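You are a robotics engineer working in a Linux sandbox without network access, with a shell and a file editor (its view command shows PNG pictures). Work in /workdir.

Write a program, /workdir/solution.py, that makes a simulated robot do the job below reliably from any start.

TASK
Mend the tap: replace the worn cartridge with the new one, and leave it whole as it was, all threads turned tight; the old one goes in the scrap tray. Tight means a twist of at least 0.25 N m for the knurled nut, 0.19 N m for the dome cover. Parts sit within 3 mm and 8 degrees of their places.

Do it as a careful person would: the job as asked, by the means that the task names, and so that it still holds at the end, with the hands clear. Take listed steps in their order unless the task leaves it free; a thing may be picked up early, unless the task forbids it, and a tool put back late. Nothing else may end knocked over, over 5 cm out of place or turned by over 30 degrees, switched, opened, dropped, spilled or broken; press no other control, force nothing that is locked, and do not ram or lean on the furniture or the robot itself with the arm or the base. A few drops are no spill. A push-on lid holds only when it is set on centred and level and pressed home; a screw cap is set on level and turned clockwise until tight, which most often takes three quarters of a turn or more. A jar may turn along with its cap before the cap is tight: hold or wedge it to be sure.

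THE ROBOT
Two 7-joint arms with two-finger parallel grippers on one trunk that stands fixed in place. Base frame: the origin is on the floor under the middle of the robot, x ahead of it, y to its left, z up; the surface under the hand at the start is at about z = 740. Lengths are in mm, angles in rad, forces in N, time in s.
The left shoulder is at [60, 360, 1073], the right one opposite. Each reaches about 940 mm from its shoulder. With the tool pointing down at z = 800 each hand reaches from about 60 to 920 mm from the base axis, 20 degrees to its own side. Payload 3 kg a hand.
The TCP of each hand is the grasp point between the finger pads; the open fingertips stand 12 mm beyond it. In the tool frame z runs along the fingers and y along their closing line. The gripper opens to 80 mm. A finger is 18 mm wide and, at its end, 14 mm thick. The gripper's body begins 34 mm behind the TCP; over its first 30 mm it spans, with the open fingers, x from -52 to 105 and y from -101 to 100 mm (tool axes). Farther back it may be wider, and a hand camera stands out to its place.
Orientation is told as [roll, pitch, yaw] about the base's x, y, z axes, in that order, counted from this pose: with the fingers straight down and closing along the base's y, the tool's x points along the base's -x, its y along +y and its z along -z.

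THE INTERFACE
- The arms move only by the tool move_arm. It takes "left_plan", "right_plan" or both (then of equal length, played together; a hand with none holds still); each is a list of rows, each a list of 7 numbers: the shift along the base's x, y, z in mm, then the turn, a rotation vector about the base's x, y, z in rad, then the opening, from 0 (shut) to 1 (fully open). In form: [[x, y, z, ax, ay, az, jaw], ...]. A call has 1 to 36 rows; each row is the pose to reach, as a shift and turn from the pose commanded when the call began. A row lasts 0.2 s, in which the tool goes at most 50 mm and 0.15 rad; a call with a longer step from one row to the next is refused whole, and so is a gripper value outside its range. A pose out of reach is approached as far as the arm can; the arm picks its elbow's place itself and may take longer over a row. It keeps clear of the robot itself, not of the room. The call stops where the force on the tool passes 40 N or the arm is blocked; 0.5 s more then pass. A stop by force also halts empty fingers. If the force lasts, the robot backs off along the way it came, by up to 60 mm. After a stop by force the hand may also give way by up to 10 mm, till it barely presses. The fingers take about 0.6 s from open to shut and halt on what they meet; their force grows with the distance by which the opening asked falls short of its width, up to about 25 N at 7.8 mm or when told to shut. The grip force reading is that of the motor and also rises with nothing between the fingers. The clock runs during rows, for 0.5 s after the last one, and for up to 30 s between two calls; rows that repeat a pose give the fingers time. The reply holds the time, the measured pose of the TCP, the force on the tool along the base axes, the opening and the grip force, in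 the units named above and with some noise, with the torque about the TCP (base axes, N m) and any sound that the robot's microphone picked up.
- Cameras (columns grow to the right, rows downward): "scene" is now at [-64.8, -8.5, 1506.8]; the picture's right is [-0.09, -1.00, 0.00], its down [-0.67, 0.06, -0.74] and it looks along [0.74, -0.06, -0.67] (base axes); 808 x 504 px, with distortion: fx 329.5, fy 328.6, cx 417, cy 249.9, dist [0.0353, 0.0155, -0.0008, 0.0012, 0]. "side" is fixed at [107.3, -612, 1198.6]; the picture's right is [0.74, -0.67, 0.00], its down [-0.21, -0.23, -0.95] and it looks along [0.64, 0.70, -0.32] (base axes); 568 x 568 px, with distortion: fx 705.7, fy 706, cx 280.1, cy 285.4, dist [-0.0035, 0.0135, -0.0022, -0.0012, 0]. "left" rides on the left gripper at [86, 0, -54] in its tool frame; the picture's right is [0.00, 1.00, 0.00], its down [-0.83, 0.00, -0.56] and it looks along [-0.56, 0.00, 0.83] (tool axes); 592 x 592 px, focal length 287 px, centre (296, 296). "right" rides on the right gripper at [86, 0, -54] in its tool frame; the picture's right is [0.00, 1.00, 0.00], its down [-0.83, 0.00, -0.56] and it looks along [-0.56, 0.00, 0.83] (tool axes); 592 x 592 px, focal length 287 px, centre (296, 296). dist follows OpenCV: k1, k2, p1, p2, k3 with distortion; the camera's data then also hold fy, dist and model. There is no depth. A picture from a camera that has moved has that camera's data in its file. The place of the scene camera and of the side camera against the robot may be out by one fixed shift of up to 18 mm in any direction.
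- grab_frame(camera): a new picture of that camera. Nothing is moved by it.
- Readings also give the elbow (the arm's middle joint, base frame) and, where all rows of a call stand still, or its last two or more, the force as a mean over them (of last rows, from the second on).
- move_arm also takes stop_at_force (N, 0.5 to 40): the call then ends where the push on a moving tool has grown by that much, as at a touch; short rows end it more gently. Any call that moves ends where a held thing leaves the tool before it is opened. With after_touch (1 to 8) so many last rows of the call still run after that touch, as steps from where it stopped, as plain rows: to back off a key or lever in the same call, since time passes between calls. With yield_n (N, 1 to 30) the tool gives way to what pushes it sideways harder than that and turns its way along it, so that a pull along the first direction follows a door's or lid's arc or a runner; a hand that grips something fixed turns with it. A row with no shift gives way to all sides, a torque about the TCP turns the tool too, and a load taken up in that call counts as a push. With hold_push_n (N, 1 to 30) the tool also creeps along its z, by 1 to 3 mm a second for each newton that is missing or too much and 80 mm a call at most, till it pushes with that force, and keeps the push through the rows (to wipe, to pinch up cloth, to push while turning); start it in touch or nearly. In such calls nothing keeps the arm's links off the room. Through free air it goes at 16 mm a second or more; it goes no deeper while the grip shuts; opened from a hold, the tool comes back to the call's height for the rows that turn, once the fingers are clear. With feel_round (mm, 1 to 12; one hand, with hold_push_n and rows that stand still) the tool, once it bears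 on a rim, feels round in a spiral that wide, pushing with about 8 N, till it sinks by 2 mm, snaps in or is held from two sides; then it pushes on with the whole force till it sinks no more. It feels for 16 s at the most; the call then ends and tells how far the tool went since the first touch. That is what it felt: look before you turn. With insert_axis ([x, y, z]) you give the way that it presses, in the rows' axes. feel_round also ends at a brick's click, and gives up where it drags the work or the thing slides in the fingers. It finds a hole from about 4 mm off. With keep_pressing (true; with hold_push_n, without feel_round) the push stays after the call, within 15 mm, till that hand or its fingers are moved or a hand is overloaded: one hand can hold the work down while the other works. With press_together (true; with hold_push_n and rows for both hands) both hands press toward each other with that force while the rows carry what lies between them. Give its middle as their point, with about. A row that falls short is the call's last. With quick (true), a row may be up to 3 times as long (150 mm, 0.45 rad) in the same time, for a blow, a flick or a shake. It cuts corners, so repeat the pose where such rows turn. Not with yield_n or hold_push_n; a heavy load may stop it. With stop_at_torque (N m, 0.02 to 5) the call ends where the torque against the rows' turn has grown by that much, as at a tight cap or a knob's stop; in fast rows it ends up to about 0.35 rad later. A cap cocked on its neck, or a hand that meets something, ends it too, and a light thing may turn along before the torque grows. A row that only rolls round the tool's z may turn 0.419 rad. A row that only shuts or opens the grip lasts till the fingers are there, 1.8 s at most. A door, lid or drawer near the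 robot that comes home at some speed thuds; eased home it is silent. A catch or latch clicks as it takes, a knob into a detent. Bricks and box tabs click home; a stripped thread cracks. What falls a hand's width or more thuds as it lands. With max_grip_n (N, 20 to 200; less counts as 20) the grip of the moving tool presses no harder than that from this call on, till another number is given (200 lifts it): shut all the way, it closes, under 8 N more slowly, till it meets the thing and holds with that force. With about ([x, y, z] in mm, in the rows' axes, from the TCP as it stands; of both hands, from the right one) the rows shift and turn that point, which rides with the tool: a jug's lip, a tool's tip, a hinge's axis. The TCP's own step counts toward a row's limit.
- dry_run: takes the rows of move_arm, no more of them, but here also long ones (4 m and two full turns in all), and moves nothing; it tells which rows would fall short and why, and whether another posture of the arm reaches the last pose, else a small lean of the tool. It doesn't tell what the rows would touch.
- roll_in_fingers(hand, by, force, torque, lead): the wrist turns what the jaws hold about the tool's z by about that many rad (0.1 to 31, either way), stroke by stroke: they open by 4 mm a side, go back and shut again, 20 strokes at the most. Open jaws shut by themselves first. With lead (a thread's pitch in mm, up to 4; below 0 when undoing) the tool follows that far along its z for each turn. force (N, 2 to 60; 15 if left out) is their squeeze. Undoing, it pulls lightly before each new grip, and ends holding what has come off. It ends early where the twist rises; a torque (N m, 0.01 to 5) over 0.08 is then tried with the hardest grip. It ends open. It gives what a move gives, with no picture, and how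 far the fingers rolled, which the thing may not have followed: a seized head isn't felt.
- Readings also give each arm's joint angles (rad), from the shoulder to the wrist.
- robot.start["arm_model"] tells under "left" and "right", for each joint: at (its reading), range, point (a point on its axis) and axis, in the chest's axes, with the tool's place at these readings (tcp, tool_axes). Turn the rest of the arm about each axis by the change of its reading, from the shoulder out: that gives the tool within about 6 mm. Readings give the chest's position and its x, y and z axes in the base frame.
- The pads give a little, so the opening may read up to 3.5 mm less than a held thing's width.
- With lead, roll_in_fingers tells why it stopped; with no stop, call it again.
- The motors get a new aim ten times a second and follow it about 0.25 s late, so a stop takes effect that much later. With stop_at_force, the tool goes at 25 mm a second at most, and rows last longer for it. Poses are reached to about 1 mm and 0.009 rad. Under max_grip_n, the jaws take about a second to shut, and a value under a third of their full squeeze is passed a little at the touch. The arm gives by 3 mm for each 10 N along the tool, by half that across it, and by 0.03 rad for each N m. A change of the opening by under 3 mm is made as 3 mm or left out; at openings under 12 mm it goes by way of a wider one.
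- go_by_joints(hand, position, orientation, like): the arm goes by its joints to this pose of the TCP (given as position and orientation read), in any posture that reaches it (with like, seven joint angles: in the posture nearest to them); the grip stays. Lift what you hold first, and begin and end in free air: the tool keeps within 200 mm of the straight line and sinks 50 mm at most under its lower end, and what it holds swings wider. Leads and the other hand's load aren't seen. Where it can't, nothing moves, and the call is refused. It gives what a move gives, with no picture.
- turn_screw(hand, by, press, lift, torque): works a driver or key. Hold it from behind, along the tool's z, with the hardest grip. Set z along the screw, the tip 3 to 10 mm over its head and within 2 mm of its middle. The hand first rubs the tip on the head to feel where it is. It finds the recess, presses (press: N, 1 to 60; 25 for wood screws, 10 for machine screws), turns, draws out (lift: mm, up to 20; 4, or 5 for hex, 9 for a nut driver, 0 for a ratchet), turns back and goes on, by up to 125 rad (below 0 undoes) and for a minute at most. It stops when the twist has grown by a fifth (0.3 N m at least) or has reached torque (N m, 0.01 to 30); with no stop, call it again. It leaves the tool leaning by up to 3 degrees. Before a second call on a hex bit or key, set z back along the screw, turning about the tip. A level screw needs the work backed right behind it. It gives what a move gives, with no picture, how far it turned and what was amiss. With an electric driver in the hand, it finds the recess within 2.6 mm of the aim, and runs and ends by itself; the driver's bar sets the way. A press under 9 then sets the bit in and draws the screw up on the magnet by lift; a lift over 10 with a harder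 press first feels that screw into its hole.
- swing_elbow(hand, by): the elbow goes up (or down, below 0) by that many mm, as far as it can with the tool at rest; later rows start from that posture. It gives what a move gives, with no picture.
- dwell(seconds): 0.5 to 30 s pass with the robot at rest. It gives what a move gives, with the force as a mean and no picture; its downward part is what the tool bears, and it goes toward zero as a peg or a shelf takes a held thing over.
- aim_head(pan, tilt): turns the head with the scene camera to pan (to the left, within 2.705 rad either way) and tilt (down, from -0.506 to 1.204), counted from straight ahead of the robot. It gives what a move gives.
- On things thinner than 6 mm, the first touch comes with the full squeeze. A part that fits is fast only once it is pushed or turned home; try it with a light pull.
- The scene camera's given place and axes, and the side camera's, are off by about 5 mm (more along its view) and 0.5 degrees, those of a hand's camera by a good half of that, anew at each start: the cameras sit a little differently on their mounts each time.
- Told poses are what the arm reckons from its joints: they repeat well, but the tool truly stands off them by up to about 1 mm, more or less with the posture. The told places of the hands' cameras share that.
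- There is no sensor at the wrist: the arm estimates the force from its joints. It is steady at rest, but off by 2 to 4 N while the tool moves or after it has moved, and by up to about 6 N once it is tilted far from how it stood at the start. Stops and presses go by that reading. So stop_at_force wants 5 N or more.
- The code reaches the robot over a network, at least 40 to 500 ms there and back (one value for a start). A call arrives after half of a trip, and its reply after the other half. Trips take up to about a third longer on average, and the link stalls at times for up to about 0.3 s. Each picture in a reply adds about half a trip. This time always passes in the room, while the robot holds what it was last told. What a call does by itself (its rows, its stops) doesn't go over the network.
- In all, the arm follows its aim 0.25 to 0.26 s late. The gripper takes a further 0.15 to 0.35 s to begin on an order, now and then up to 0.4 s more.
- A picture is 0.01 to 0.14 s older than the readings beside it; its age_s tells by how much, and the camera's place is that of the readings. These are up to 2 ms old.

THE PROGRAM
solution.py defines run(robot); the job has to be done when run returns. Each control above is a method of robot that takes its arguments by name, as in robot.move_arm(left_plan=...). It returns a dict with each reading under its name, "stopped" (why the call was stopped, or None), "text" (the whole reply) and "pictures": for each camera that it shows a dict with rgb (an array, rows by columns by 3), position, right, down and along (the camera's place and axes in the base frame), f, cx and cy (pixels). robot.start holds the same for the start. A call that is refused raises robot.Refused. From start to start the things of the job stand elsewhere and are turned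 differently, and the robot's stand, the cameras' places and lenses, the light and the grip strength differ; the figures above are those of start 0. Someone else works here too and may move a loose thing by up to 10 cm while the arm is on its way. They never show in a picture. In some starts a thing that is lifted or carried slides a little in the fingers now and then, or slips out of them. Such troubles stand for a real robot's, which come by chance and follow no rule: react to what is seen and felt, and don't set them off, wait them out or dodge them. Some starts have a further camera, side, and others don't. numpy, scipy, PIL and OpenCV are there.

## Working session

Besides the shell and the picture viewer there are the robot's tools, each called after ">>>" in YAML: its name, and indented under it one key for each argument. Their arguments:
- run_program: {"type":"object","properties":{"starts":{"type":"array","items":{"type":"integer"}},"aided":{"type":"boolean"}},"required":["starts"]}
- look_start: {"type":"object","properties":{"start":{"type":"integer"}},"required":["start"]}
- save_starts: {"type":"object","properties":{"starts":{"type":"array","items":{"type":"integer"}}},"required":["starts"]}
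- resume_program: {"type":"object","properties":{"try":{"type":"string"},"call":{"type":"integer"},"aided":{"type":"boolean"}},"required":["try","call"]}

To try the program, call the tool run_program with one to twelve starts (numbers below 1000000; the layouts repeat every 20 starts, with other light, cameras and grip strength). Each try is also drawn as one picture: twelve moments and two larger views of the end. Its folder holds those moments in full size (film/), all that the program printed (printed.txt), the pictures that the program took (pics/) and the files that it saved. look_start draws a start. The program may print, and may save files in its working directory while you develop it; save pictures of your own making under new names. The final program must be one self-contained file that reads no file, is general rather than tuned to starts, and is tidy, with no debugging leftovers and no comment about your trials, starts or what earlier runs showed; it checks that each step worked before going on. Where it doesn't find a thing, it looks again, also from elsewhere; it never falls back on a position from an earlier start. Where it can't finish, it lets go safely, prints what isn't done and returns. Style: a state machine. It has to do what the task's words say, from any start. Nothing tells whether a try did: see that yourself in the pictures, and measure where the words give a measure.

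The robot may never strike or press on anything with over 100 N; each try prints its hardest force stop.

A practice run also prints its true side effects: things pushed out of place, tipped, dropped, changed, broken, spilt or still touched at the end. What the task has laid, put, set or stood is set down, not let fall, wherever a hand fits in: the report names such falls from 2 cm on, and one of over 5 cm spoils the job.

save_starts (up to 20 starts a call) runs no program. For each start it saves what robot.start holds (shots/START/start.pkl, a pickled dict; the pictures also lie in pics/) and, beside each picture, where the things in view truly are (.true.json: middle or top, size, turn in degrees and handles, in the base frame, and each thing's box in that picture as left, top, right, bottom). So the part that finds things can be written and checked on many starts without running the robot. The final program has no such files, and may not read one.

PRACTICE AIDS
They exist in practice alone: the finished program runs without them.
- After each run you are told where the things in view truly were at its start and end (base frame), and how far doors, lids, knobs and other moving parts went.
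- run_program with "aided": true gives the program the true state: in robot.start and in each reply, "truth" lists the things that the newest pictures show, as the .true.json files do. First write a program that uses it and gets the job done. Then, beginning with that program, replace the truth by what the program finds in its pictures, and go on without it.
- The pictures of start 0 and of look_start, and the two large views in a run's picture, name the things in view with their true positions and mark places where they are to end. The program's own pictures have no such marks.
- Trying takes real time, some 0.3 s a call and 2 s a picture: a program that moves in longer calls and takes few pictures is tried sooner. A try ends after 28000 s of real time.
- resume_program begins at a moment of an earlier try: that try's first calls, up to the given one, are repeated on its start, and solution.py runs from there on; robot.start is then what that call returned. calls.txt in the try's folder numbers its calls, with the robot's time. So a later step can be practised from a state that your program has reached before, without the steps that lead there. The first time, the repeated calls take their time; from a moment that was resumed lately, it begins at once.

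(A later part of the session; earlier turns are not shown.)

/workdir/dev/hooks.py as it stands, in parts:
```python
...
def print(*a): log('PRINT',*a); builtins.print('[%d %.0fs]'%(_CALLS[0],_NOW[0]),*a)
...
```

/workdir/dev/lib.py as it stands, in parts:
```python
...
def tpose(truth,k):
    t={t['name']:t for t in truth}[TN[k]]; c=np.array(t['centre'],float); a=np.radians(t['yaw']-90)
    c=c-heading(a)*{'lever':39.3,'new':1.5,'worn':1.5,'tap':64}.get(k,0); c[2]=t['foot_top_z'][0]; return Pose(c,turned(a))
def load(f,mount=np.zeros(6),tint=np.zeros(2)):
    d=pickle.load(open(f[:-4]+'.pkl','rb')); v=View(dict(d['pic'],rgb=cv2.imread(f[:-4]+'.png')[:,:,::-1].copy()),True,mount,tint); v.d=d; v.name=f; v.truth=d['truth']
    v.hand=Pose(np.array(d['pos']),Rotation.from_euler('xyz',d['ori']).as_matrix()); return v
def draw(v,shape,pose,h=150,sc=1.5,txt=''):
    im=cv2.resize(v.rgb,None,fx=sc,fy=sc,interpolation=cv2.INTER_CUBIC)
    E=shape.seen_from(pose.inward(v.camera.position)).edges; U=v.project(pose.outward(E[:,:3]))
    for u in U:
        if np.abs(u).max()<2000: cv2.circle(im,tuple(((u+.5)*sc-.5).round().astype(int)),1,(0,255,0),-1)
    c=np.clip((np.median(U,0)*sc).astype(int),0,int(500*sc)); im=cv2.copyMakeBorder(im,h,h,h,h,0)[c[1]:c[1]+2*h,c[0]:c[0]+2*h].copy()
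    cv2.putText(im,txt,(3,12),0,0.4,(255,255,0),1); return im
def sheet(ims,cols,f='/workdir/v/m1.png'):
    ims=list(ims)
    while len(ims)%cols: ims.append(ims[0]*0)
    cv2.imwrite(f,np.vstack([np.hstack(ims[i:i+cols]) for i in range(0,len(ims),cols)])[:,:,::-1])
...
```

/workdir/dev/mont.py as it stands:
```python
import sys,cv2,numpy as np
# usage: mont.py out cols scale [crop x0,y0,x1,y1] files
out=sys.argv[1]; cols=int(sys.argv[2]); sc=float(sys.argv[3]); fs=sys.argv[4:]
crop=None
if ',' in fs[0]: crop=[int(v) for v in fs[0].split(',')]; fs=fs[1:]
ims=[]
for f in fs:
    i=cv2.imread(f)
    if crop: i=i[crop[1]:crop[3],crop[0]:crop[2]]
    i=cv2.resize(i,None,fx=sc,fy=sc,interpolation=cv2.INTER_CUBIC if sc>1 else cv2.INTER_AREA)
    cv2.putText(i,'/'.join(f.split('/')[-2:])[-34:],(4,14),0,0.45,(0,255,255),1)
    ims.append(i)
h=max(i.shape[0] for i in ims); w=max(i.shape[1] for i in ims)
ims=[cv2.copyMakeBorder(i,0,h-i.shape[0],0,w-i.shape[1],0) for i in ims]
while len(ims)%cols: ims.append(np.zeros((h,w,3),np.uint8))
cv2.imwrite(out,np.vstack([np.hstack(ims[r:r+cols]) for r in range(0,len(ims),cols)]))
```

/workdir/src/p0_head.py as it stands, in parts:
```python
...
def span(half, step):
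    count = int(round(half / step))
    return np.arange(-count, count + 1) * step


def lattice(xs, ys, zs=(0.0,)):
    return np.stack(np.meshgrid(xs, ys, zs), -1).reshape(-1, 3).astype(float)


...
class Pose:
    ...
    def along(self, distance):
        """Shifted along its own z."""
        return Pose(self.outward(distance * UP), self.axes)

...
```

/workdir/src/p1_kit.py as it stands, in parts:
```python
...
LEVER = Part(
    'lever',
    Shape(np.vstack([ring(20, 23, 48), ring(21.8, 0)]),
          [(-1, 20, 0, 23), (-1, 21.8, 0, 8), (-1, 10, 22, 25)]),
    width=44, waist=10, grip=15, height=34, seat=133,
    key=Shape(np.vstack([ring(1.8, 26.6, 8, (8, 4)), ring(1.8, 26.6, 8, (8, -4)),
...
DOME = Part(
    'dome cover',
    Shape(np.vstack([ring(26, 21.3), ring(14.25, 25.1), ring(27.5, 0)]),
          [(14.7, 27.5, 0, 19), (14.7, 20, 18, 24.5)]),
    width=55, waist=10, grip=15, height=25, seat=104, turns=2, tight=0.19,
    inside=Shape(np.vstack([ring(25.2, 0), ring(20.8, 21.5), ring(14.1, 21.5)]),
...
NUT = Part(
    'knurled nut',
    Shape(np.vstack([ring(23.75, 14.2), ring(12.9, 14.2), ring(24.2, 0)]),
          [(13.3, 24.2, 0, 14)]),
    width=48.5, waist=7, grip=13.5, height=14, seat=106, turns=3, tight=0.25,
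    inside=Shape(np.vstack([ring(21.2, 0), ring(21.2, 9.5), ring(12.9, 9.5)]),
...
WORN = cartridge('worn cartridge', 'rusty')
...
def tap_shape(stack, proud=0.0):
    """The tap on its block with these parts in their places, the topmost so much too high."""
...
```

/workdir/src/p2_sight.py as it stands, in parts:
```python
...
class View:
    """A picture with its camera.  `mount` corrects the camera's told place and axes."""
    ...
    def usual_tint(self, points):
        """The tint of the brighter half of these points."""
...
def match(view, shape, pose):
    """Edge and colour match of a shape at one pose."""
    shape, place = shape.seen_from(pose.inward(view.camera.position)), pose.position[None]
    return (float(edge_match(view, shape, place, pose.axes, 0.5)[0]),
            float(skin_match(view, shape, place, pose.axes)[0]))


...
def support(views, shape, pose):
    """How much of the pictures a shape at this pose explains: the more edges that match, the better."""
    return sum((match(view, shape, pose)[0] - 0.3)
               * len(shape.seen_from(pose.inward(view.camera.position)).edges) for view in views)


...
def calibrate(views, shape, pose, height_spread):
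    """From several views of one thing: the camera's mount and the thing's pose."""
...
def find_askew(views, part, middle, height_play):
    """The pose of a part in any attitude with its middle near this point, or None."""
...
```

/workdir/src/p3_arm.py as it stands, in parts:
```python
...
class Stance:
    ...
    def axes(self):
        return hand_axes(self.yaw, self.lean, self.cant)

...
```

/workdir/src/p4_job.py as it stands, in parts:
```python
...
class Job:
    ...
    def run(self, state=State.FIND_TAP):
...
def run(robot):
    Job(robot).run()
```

View /workdir/runs/052_start107/film.png

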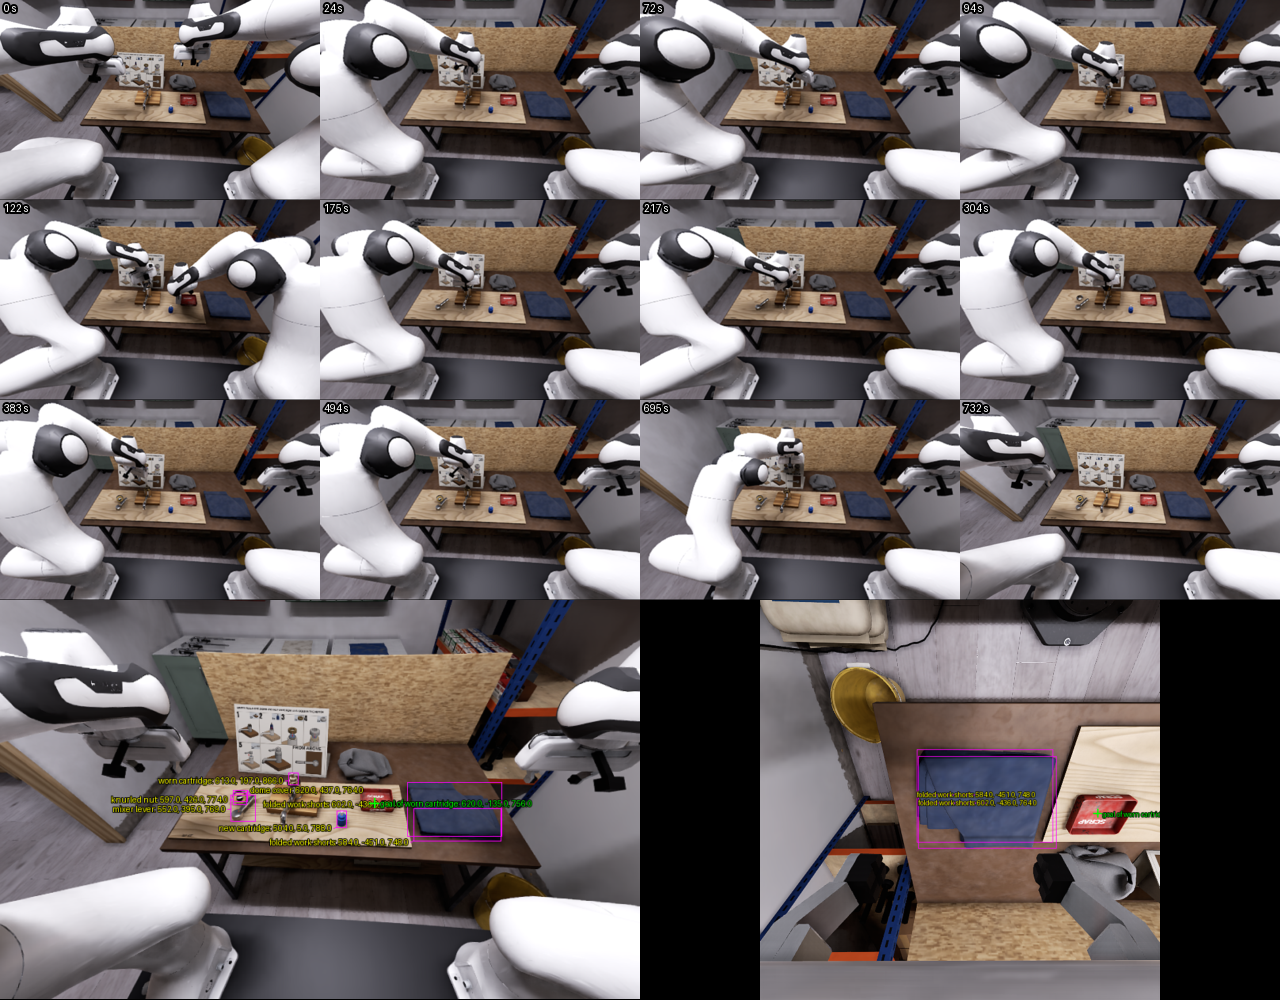

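```bash
cd /workdir; P=runs/052_start107/pics; python dev/mont.py v/m1.png 4 0.62 $P/185_left.png $P/240_left.png $P/248_left.png $P/251_left.png $P/255_left.png $P/258_left.png $P/262_left.png $P/302_left.png $P/305_left.png $P/319_left.png $P/347_left.png $P/358_left.png; cat > /tmp/track.py <<'E'
exec(open('/workdir/dev/lib.py').read())
r=sys.argv[1]; R='/workdir/runs/%s/pics/'%r
names=sorted([f[:-4] for f in os.listdir(R) if f.endswith('left.png') and not f.startswith('000')],key=lambda n:int(n.split('_')[0]))
for n in names[int(sys.argv[2]):int(sys.argv[3])]:
    p=json.load(open(R+n+'.json')); print(n,np.round(p['position']),np.round(p['along'],2),p.get('time_s'))
E
python /tmp/track.py 052_start107 26 80
```

```text
185_left [ 649.  207. 1007.] [-0.36 -0.43 -0.83] None
240_left [553. 183. 977.] [ 0.55  0.07 -0.83] None
248_left [ 625.  399. 1006.] [-0.38 -0.41 -0.83] None
251_left [ 514.  357. 1006.] [ 0.56 -0.06 -0.83] None
255_left [ 485.  359. 1046.] [ 0.56 -0.06 -0.83] None
258_left [ 704.  301. 1007.] [-0.51 -0.22 -0.83] None
262_left [ 586.  309. 1006.] [ 0.48 -0.28 -0.83] None
265_left [ 477.  252. 1006.] [ 0.26 -0.5  -0.83] None
268_left [ 479.  134. 1007.] [ 0.25  0.5  -0.83] None
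272_left [ 531.  229. 1047.] [ 0.25  0.5  -0.83] None
275_left [ 604.  488. 1006.] [-0.11 -0.55 -0.83] None
279_left [ 532.  395. 1007.] [ 0.51  0.24 -0.83] None
282_left [ 636.  380. 1007.] [-0.38 -0.4  -0.83] None
285_left [ 524.  340. 1006.] [ 0.56 -0.07 -0.82] None
289_left [ 574.  356. 1046.] [ 0.56 -0.07 -0.83] None
292_left [ 711.  239. 1007.] [-0.55 -0.11 -0.83] None
295_left [ 598.  271. 1006.] [ 0.42 -0.38 -0.83] None
299_left [ 660.  179. 1006.] [ 0.56  0.03 -0.82] None
302_left [ 663.  172. 1007.] [ 0.55  0.09 -0.83] None
305_left [ 455.  504. 1027.] [ 0.55  0.09 -0.83] None
319_left [ 689.  150. 1005.] [ 0.54  0.18 -0.82] None
322_left [ 687.  162. 1006.] [ 0.57  0.08 -0.82] None
325_left [ 667.  149. 1045.] [ 0.57  0.08 -0.82] None
329_left [ 695.  181. 1006.] [ 0.56  0.09 -0.82] None
332_left [ 693.  193. 1006.] [ 0.57 -0.01 -0.82] None
335_left [ 452.  518. 1025.] [ 0.57 -0.01 -0.82] None
339_left [ 722.  170. 1007.] [ 0.56  0.06 -0.83] None
342_left [ 721.  181. 1007.] [ 0.56 -0.04 -0.83] None
347_left [ 453.  522. 1027.] [ 0.56 -0.04 -0.83] None
358_left [ 692.  168. 1006.] [ 0.56  0.02 -0.83] None
361_left [ 693.  160. 1006.] [ 0.56  0.09 -0.83] None
366_left [ 673.  148. 1047.] [ 0.56  0.09 -0.83] None
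369_left [ 693.  175. 1008.] [ 0.56  0.06 -0.83] None
372_left [ 695.  167. 1007.] [ 0.55  0.12 -0.83] None
375_left [ 456.  501. 1028.] [ 0.55  0.12 -0.83] None
379_left [ 721.  167. 1006.] [ 0.56  0.06 -0.82] None
383_left [ 720.  181. 1006.] [ 0.56 -0.04 -0.82] None
386_left [ 453.  521. 1026.] [ 0.57 -0.04 -0.82] None
390_left [ 722.  168. 1006.] [ 0.56  0.06 -0.82] None
393_left [ 722.  180. 1006.] [ 0.56 -0.04 -0.83] None
397_left [ 454.  520. 1027.] [ 0.56 -0.04 -0.83] None
402_left [ 721.  168. 1006.] [ 0.56  0.05 -0.82] None
405_left [ 720.  179. 1006.] [ 0.56 -0.05 -0.82] None
409_left [ 454.  521. 1028.] [ 0.56 -0.05 -0.83] None
412_left [ 722.  171. 1006.] [ 0.56  0.07 -0.83] None
415_left [ 721.  183. 1006.] [ 0.56 -0.03 -0.83] None
418_left [ 453.  521. 1027.] [ 0.56 -0.04 -0.82] None
```

View /workdir/v/m1.png

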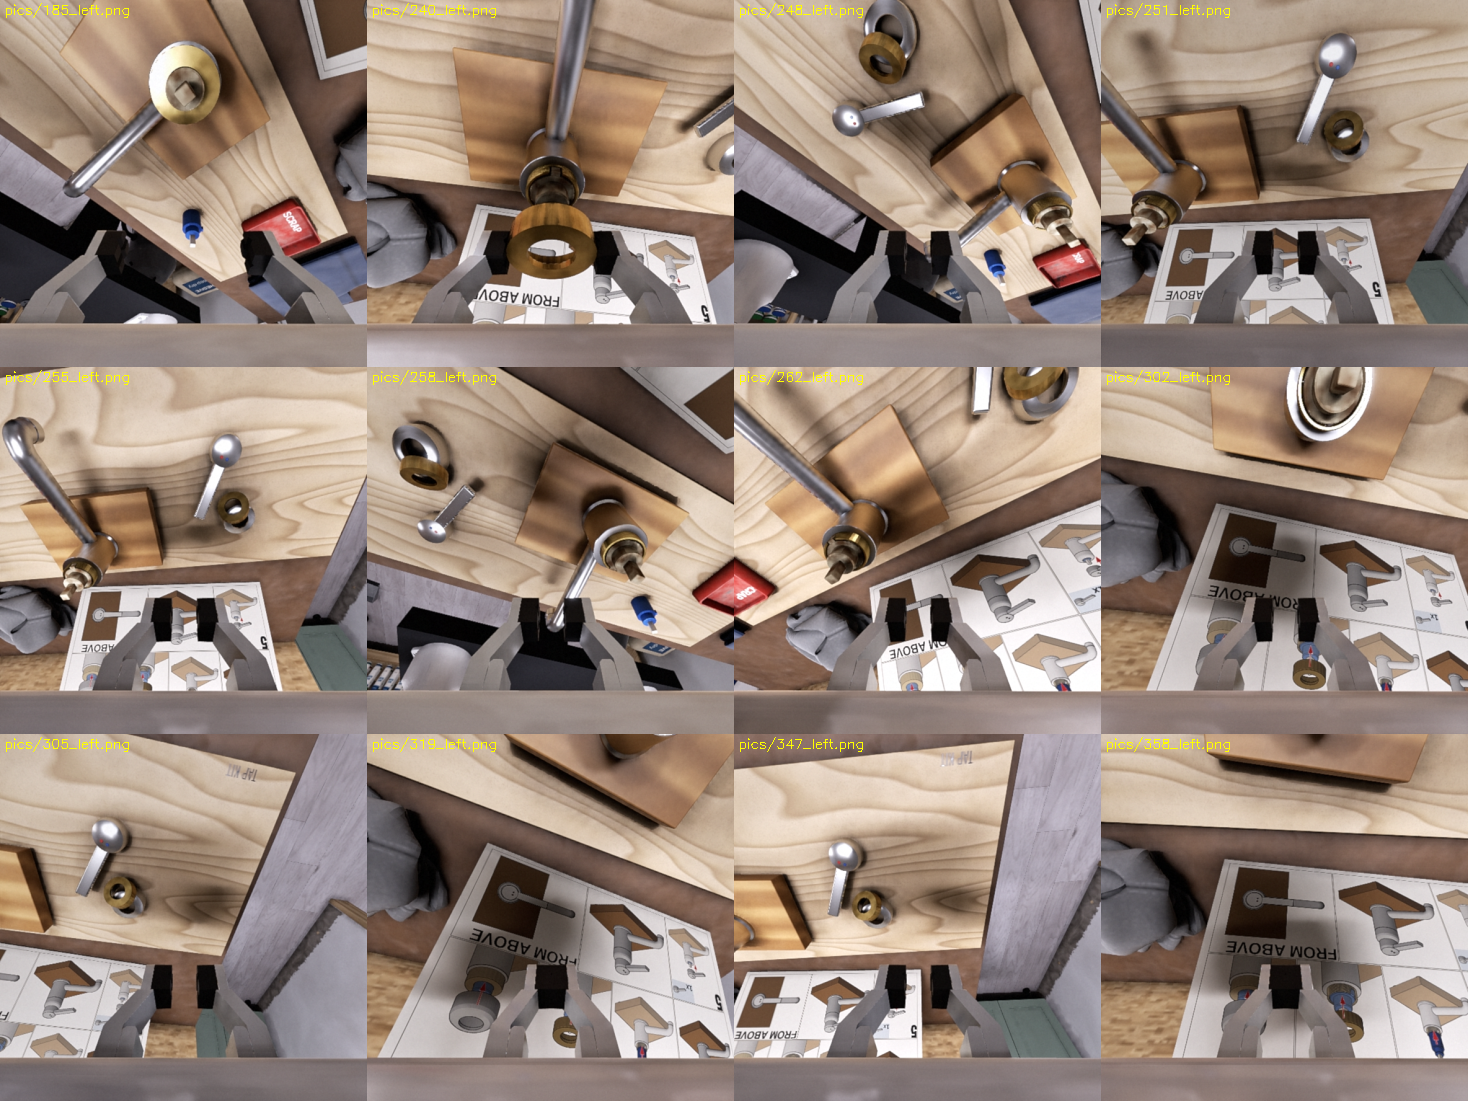

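```bash
cd /workdir; P=runs/052_start110/pics; python /tmp/track.py 052_start110 17 46; python dev/mont.py v/m1.png 4 0.62 $P/077_left.png $P/085_left.png $P/089_left.png $P/093_left.png $P/097_left.png $P/101_left.png $P/130_left.png $P/133_left.png $P/137_left.png $P/154_left.png $P/180_left.png $P/183_left.png
```

```text
077_left [717. 310. 944.] [-0.62 -0.53 -0.58] None
085_left [ 674.  303. 1007.] [-0.27 -0.49 -0.83] None
089_left [ 576.  238. 1007.] [ 0.56  0.06 -0.83] None
093_left [ 674.  302. 1006.] [-0.27 -0.49 -0.83] None
097_left [ 576.  236. 1007.] [ 0.56  0.07 -0.83] None
101_left [ 544.  234. 1047.] [ 0.56  0.06 -0.83] None
105_left [ 668.  100. 1006.] [ 0.55  0.09 -0.83] None
108_left [ 669.   93. 1007.] [ 0.54  0.14 -0.83] None
112_left [ 658.  406. 1007.] [-0.41 -0.38 -0.83] None
116_left [ 544.  374. 1006.] [ 0.55 -0.11 -0.83] None
119_left [ 488.  153. 1046.] [ 0.55 -0.11 -0.83] None
123_left [ 513.  381. 1006.] [-0.01 -0.56 -0.83] None
126_left [ 457.  277. 1006.] [ 0.46  0.32 -0.83] None
130_left [ 549.  105. 1006.] [ 0.55  0.14 -0.82] None
133_left [ 592.   58. 1007.] [ 0.18  0.53 -0.83] None
137_left [ 544.  274. 1046.] [ 0.18  0.53 -0.83] None
142_left [ 656.  364. 1006.] [-0.36 -0.43 -0.83] None
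145_left [ 547.  319. 1007.] [ 0.56 -0.05 -0.83] None
149_left [ 804.   84. 1007.] [-0.54 -0.14 -0.83] None
154_left [ 673.   72. 1006.] [ 0.56 -0.06 -0.83] None
157_left [ 576.  104. 1046.] [ 0.56 -0.06 -0.83] None
161_left [ 703.   39. 1006.] [-0.43 -0.36 -0.83] None
165_left [ 589.   14. 1006.] [ 0.55 -0.14 -0.83] None
169_left [ 612.  122. 1006.] [ 0.43  0.37 -0.83] None
172_left [ 653.  100. 1007.] [ 0.08  0.55 -0.83] None
175_left [ 649.  310. 1047.] [ 0.08  0.55 -0.83] None
180_left [ 709.  387. 1007.] [-0.51 -0.22 -0.83] None
183_left [ 591.  394. 1006.] [ 0.48 -0.28 -0.83] None
187_left [ 794.   94. 1006.] [-0.55 -0.14 -0.83] None
```

View /workdir/v/m1.png

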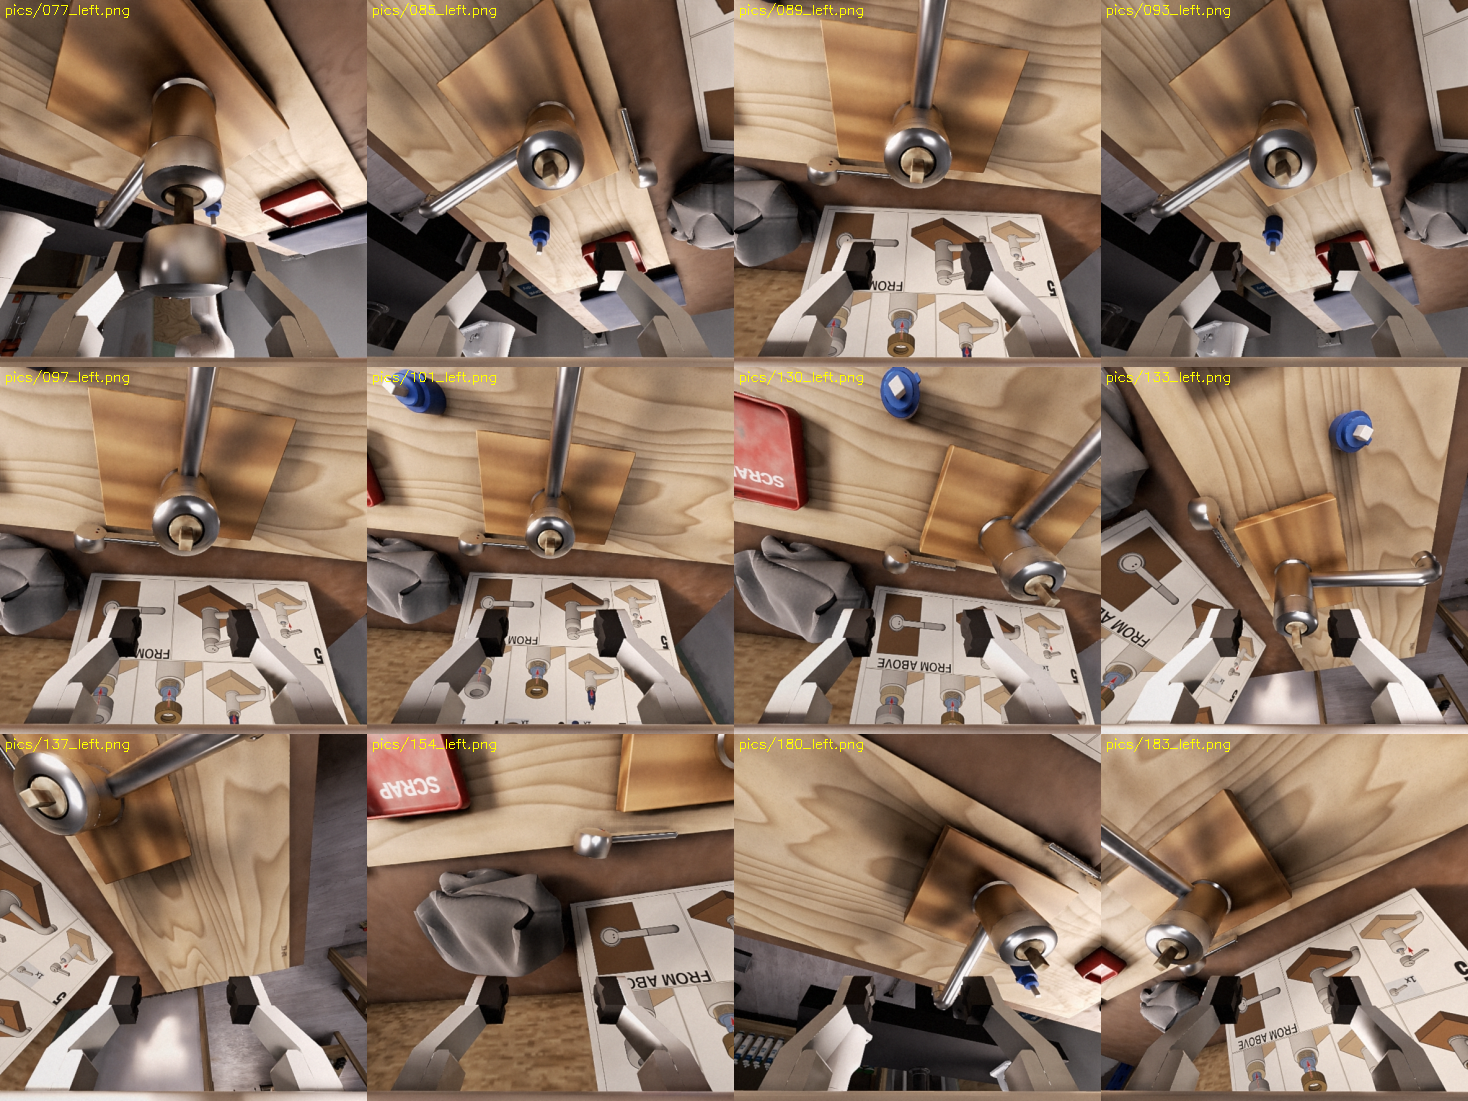

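```bash
cd /workdir; cat >> dev/lib.py <<'E'
class Rec:
    """pictures of a clean (no hooks) run, with the camera calibrated again"""
    def __init__(s,run):
        s.R='/workdir/runs/%s/pics/'%run; s.n=int(run.split('start')[1]); full=[WORN,NUT,DOME,LEVER]
        s.names=sorted([int(f.split('_')[0]) for f in os.listdir(s.R) if f.endswith('left.png') and not f.startswith('000')])
        pos=[s.pic(n)['position'] for n in s.names[:14]]; k=[i for i in range(2,9) if np.linalg.norm(np.subtract(pos[i],pos[i-1]))<1][0]
        T={}
        for f in glob.glob('/workdir/shots/%d/pics/*.true.json'%(s.n%20)):
            j=json.load(open(f))
            for t in (j if isinstance(j,list) else j.get('things',j)):
                if 'centre' in t: T[t['name']]=t
        s.truth=list(T.values()); tap=tpose(s.truth,'tap'); tap.position[2]=752.2; s.cal=s.names[k:k+5]
        s.mount=np.zeros(6); s.tint=np.zeros(2); s.tint=s.view(s.cal[0]).usual_tint(tap.position+lattice(np.arange(-200,60,10),span(420,10)))
        s.mount,s.tap=calibrate([s.view(n) for n in s.cal],tap_shape(full),tap,.3)
    def pic(s,n):
        p=json.load(open(s.R+'%03d_left.json'%n)); p['rgb']=cv2.imread(s.R+'%03d_left.png'%n)[:,:,::-1].copy(); return p
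    def view(s,n): return View(s.pic(n),True,s.mount,s.tint)
E
cat > /tmp/f110.py <<'E'
exec(open('/workdir/dev/lib.py').read())
r=Rec('052_start110'); part=replace(LEVER,likeness=-9); ims=[]
for pair in ((149,154),(187,190)):
    vs=[r.view(n) for n in pair]; print([np.round(v.camera.position) for v in vs])
    for mid in ([730,125,772],[735,115,765]):
        t0=time.time(); p=find_askew(vs,part,np.array(mid,float),15); sh=LEVER.all_round+LEVER.key
        print(pair,p.along(LEVER.middle).position,np.round(p.axes[:,2],2),np.round(p.axes[:,0],2),[round(match(v,sh,p)[0],2) for v in vs],round(support(vs,sh,p)),round(time.time()-t0,1))
        ims+=[draw(v,sh,p,h=180,sc=2.5) for v in vs]
sheet(ims,4)
E
python /tmp/f110.py
```

```text
[array([ 802.,   83., 1002.]), array([ 674.,   71., 1001.])]
(149, 154) [724.43 116.95 773.18] [-0.98  0.2   0.02] [0.21 0.98 0.04] [0.7, 0.49] 75 4.6
(149, 154) [724.47 116.87 773.34] [-0.98  0.21  0.02] [ 0.2   0.97 -0.13] [0.77, 0.48] 82 4.6
[array([ 792.,   94., 1001.]), array([ 660.,   84., 1001.])]
(187, 190) [724.38 117.1  773.71] [-0.98  0.21  0.02] [ 0.21  0.97 -0.11] [0.74, 0.45] 76 6.4
(187, 190) [724.37 117.15 773.65] [-0.98  0.21  0.03] [ 0.21  0.97 -0.11] [0.74, 0.46] 76 4.6
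```

View /workdir/v/m1.png

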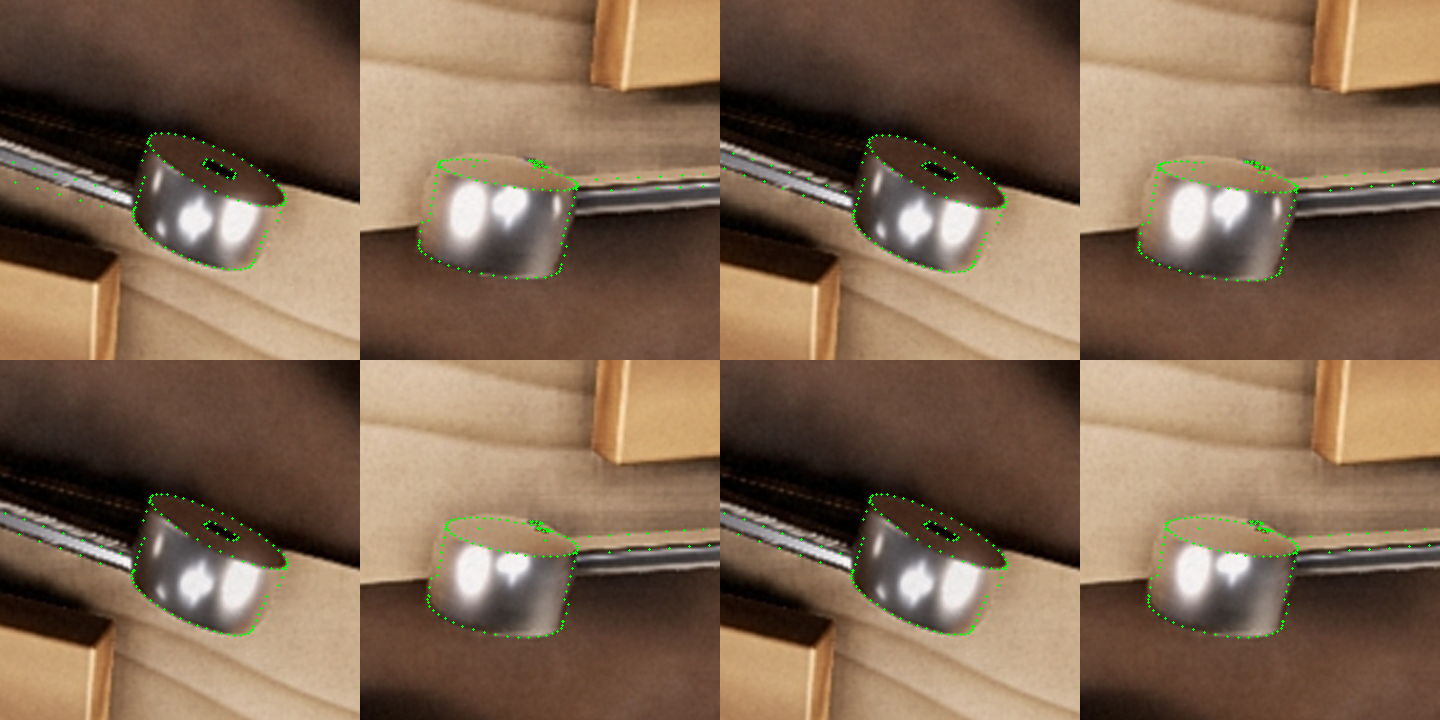

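```bash
cd /workdir; ls; wc -l src/*; md5sum solution.py dev/solution_052.py; cat /tmp/ed.py; cat build.py
```

```text
build.py
dev
pics
runs
shots
solution.py
src
start0
tab.py
v
  114 src/p0_head.py
  194 src/p1_kit.py
  440 src/p2_sight.py
  231 src/p3_arm.py
 1137 src/p4_job.py
 2116 total
24f915a7d80559451f4e6269ff89ee08  solution.py
24f915a7d80559451f4e6269ff89ee08  dev/solution_052.py
def sub(f,a,b,n=1):
    f='/workdir/src/'+{'H':'p0_head.py','K':'p1_kit.py','S':'p2_sight.py','A':'p3_arm.py','J':'p4_job.py'}.get(f,'../'+f)
    s=open(f).read(); assert s.count(a)>=1,(f,a); assert n==0 or s.count(a)==n,(f,a,s.count(a)); open(f,'w').write(s.replace(a,b))
def between(f,start,end,new):
    f='/workdir/src/'+{'H':'p0_head.py','K':'p1_kit.py','S':'p2_sight.py','A':'p3_arm.py','J':'p4_job.py'}.get(f,'../'+f)
    s=open(f).read(); assert s.count(start)==1,(start,s.count(start)); i=s.index(start); j=s.index(end,i+1); open(f,'w').write(s[:i]+new+s[j:])
import sys,glob,pickle,base64
# build.py [dev] [resume runs/X call] [exp file]
a=sys.argv[1:]
s='\n'.join(open(f).read().rstrip('\n')+'\n' for f in sorted(glob.glob('/workdir/src/p[0-9]*.py')))
if a:
    s+=open('/workdir/dev/hooks.py').read()
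    if 'resume' in a:
        i=a.index('resume'); d=pickle.load(open('%s/s%03d.pkl'%(a[i+1],int(a[i+2])),'rb')); d['call']=int(a[i+2]); d['model']=pickle.load(open('/workdir/shots/0/start.pkl','rb'))['arm_model']
        s+='import base64\nRESUME=pickle.loads(base64.b64decode(%r))\n'%base64.b64encode(pickle.dumps(d))
    if 'exp' in a: s+=open(a[a.index('exp')+1]).read()
compile(s,'solution.py','exec'); open('/workdir/solution.py','w').write(s); print(len(s.split('\n')),'lines')
```

```bash
cd /workdir; cat src/p0_head.py src/p1_kit.py
```

```text
"""Replace the worn cartridge of a mixer tap and put the tap together again.

The program is a state machine (class Job).  Things are found by laying edge
and colour models of the kit's parts over the pictures.  Lengths are in mm,
angles in rad, forces in N.  A part's own frame has its origin in the middle of
its foot and its x axis along its lug, handle or spout.
"""
import re
from collections import Counter
from contextlib import contextmanager, suppress
from dataclasses import dataclass, field, replace
from enum import Enum, auto

import cv2
import numpy as np
from scipy.spatial import cKDTree
from scipy.spatial.transform import Rotation

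UP = np.array([0.0, 0.0, 1.0])
TABLE_HEIGHT = 740.0
BOARD_THICKNESS = 12.0


class Trouble(Exception):
    """A step did not work; the state machine decides how to go on."""


class OutOfSight(Trouble):
    """No camera can be brought over a place."""


class Slip(Trouble):
    """What the fingers held has left them."""


# ------------------------------------------------------------------ geometry

def turned(yaw):
    return Rotation.from_rotvec([0.0, 0.0, yaw]).as_matrix()


def pitched(angle):
    return Rotation.from_rotvec([0.0, angle, 0.0]).as_matrix()


def heading(yaw):
    return np.array([np.cos(yaw), np.sin(yaw), 0.0])


def wrapped(angle):
    return (angle + np.pi) % (2 * np.pi) - np.pi


def at_height(point, z):
    return np.array([point[0], point[1], z], float)


def apart(a, b):
    """Horizontal distance between two points."""
    return float(np.hypot(a[0] - b[0], a[1] - b[1]))


def unit(vector):
    return vector / np.linalg.norm(vector)


def span(half, step):
    count = int(round(half / step))
    return np.arange(-count, count + 1) * step


def lattice(xs, ys, zs=(0.0,)):
    return np.stack(np.meshgrid(xs, ys, zs), -1).reshape(-1, 3).astype(float)


@dataclass(eq=False)
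class Pose:
    position: np.ndarray
    axes: np.ndarray

    @property
    def yaw(self):
        return float(np.arctan2(self.axes[1, 0], self.axes[0, 0]))

    @property
    def tilt(self):
        return float(np.arccos(np.clip(self.axes[2, 2], -1, 1)))

    def outward(self, points):
        """From this frame into the base frame."""
        return np.asarray(points, float) @ self.axes.T + self.position

    def inward(self, points):
        """From the base frame into this frame."""
        return (np.asarray(points, float) - self.position) @ self.axes

    def along(self, distance):
        """Shifted along its own z."""
        return Pose(self.outward(distance * UP), self.axes)

    def times(self, other):
        return Pose(self.outward(other.position), self.axes @ other.axes)

    def inverse(self):
        return Pose(self.inward(np.zeros(3)), self.axes.T)

    def seen_from(self, frame):
        return frame.inverse().times(self)

    def nudged(self, change):
        """Shifted by change[:3] and turned by change[3:], in the base's axes."""
        return Pose(self.position + change[:3],
                    Rotation.from_rotvec(change[3:6]).as_matrix() @ self.axes)


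# ------------------------------------------------------------------- the kit

def ring(radius, z, count=40, centre=(0.0, 0.0)):
    """Edge points of a level circle: rows of a point and its tangent."""
    a = (np.arange(count) + 0.5) * 2 * np.pi / count
    return np.c_[centre[0] + radius * np.cos(a), centre[1] + radius * np.sin(a),
                 np.full(count, z), -np.sin(a), np.cos(a), np.zeros(count)]


def line(start, end, count):
    start, way = np.array(start, float), np.subtract(end, start)
    share = (np.arange(count)[:, None] + 0.5) / count
    return np.c_[start + share * way, np.tile(unit(way), (count, 1))]


def path(corners, count):
    return np.vstack([line(a, b, count) for a, b in zip(corners, corners[1:])])


def rectangle(x0, x1, half_y, z, count):
    return path([(x0, -half_y, z), (x1, -half_y, z), (x1, half_y, z),
                 (x0, half_y, z), (x0, -half_y, z)], count)


@dataclass(eq=False)
class Shape:
    """What a camera sees of a thing, in the thing's own frame."""
    edges: np.ndarray
    solids: list = field(default_factory=list)   # tubes: inner and outer radius, foot, top
    skins: list = field(default_factory=list)    # pairs of a material and points on it
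    outlined: bool = False                       # the tubes' outlines count as edges too

    def raised(self, z):
        return Shape(self.edges + [0, 0, z, 0, 0, 0],
                     [(a, b, foot + z, top + z) for a, b, foot, top in self.solids],
                     [(material, points[:, :3] + z * UP) for material, points in self.skins],
                     self.outlined)

    def __add__(self, other):
        return Shape(np.vstack([self.edges, other.edges]), self.solids + other.solids,
                     self.skins + other.skins, self.outlined)

    @property
    def cloud(self):
        """Points all over the thing's outside."""
        rings = [ring(outer, z, 20) for _, outer, foot, top in self.solids
                 for z in np.linspace(foot, top, int((top - foot) / 8) + 2)]
        return np.vstack(rings + [self.edges])[:, :3]

    def visible(self, points, eye):
        rays = eye - points[:, :3]
        rays /= np.linalg.norm(rays, axis=1, keepdims=True)
        probes = points[:, None, :3] + rays[:, None] * np.arange(1.5, 150, 1.5)[:, None]
        radius, z = np.hypot(probes[..., 0], probes[..., 1]), probes[..., 2]
        free = np.ones(len(points), bool)
        for inner, outer, foot, top in self.solids:
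            free &= ~((radius > inner) & (radius < outer - 0.4)
                      & (z > foot + 0.4) & (z < top - 0.4)).any(1)
        return free

    def outlines(self, eye):
        """Where the tubes' sides turn away from this point."""
        away, lines = np.hypot(eye[0], eye[1]), []
        for _, outer, foot, top in self.solids:
            count = int((top - foot) * away / np.linalg.norm(eye) / 2)
            for side in (-1, 1) if count and away > outer else ():
                rim = outer * heading(np.arctan2(eye[1], eye[0]) + side * np.arccos(outer / away))
                lines.append(line(rim + foot * UP, rim + top * UP, count))
        return lines

    def seen_from(self, eye):
        """The shape without what it hides of itself from this point."""
        edges = np.vstack([self.edges] + (self.outlines(eye) if self.outlined else []))
        skins = [(material, points[self.visible(points, eye)]) for material, points in self.skins]
        return Shape(edges[self.visible(edges, eye)], self.solids, [skin for skin in skins if len(skin[1])],
                     self.outlined)


@dataclass(eq=False)
class Part:
    name: str
    shape: Shape            # what of it is round
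    width: float            # between the fingers
    waist: float            # the middle of the band that they take, above its foot
    grip: float             # the TCP above its foot
    height: float
    seat: float             # its foot above the tap's foot when it is home
    key: Shape = None       # what tells which way it points
    inside: Shape = None    # the walls of a hollow part, with the edges within
    most_tilt: float = np.pi    # at which it can come to rest
    likeness: float = 1.0       # from which it counts as seen when it lies askew
    turns: int = 0          # length of its thread
    tight: float = 0.0      # twist that the task asks for, N m

    @property
    def whole(self):
        return self.shape + self.key if self.key else self.shape

    @property
    def middle(self):
        return float(self.shape.edges[:, 2].mean())

    @property
    def diameters(self):
        return [2 * outer for _, outer, _, _ in self.shape.solids]

    @property
    def all_round(self):
        """Its round shape as it is seen from any side."""
        if self.inside:
            return Shape(np.vstack([self.shape.edges, self.inside.edges]), self.inside.solids, outlined=True)
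        return Shape(self.shape.edges, self.shape.solids, self.shape.skins, outlined=True)

    def shape_at(self, pose):
        """The whole shape to look for when it has this attitude."""
        if pose.tilt < 0.5:
            return self.whole
        return self.all_round + self.key if self.key else self.all_round


STEM = Shape(rectangle(-4.45, 4.45, 4.45, 71.5, 8))


def cartridge(name, material):
    lug = path([(17.4, -3.4, 37), (20.3, -3.4, 37), (20.3, 3.4, 37), (17.4, 3.4, 37)], 3)
    stem = rectangle(-4.45, 4.45, 4.45, 71.5, 4)
    solids = [(-1, 17.4, 0, 38), (-1, 12.3, 37, 52), (-1, 5, 51, 71)]
    body = Shape(np.vstack([ring(17.4, 38), ring(12.3, 52, 28), ring(17.3, 0)]), solids,
                 [(material, np.vstack([ring(15, 38, 10), ring(9, 52, 8), ring(17.4, 10, 9), ring(17.4, 26, 8)]))])
    key = Shape(np.vstack([lug, lug, stem]), solids,
                [(material, line((19, -3, 37), (19, 3, 37), 3))])
    return Part(name, body, width=24.5, waist=45, grip=52, height=72, seat=78, key=key,
                most_tilt=0.6 * np.pi, likeness=0.77)


HANDLE_LENGTH = 100.0
LEVER = Part(
    'lever',
    Shape(np.vstack([ring(20, 23, 48), ring(21.8, 0)]),
          [(-1, 20, 0, 23), (-1, 21.8, 0, 8), (-1, 10, 22, 25)]),
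    width=44, waist=10, grip=15, height=34, seat=133,
    key=Shape(np.vstack([ring(1.8, 26.6, 8, (8, 4)), ring(1.8, 26.6, 8, (8, -4)),
                         line((25, 8.4, 22.8), (99, 8.1, 34.4), 12),
                         line((25, -8.4, 22.8), (99, -8.1, 34.4), 12),
                         line((99, -8, 34.4), (99, 8, 34.4), 4),
                         rectangle(-4.8, 4.8, 4.8, 0, 3)])))
HANDLE = np.vstack([line((24, y, z), (99, y, z + 11.6), 25)[:, :3] for y in (-8, 0, 8) for z in (15, 22.8)])
DOME = Part(
    'dome cover',
    Shape(np.vstack([ring(26, 21.3), ring(14.25, 25.1), ring(27.5, 0)]),
          [(14.7, 27.5, 0, 19), (14.7, 20, 18, 24.5)]),
    width=55, waist=10, grip=15, height=25, seat=104, turns=2, tight=0.19,
    inside=Shape(np.vstack([ring(25.2, 0), ring(20.8, 21.5), ring(14.1, 21.5)]),
                 [(25.6, 27.5, 0, 19), (22.5, 26, 18, 21.5), (14.7, 22.9, 21.3, 24.6)]))
NUT = Part(
    'knurled nut',
    Shape(np.vstack([ring(23.75, 14.2), ring(12.9, 14.2), ring(24.2, 0)]),
          [(13.3, 24.2, 0, 14)]),
    width=48.5, waist=7, grip=13.5, height=14, seat=106, turns=3, tight=0.25,
    inside=Shape(np.vstack([ring(21.2, 0), ring(21.2, 9.5), ring(12.9, 9.5)]),
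                 [(21.7, 24.2, 0, 14), (13.3, 22.1, 9.3, 14)]))
WORN = cartridge('worn cartridge', 'rusty')
NEW = cartridge('new cartridge', 'blue')
PITCH = 1.5

BLOCK_HEIGHT = 32.0
BLOCK = Shape(rectangle(-55, 84.7, 99.8, BLOCK_HEIGHT, 20), [(-1, 27.3, 30, 104)],
              [('oak', lattice((-35, 15, 65), (-80, -55, 55, 80), (BLOCK_HEIGHT,)))])
BODY = Shape(np.vstack([ring(27.1, 104), ring(20.9, 115), ring(18.7, 115.5)]),
             [(18.9, 20.9, 103, 115)])
COLLAR_HEIGHT = 116.0
TRAY_FLOOR = 4.0
TRAY_HEIGHT = 28.0
TRAY = Shape(rectangle(-64, 64, 54, TRAY_HEIGHT, 12),
             skins=[('red', lattice((-45, 0, 45), (-35, 0, 35), (15,)))])

# In the tap's frame: the block's top with the spout, and the end of the room that is free behind the board.
TAP_BULK = np.vstack([lattice(np.linspace(-55, 85, 15), span(100, 10), (BLOCK_HEIGHT,)),
                      lattice(np.arange(30, 190, 10), (-13, 0, 13), (60, 80, 100))])
ROOM_BEHIND = 112.0
BACKDROP = np.vstack([lattice((-ROOM_BEHIND - 0.35 * height,), span(600, 15), (height,))
                      for height in range(0, 290, 20)])


def tap_shape(stack, proud=0.0):
    """The tap on its block with these parts in their places, the topmost so much too high."""
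    shape = BLOCK + BODY
    for part in stack:
        seated = (part.whole if part is LEVER else part.shape).raised(part.seat + proud * (part is stack[-1]))
        if part.turns:
            seated.solids = [(-1, *solid[1:]) for solid in seated.solids]
        shape = shape + Shape(seated.edges, seated.solids)
    return shape
```

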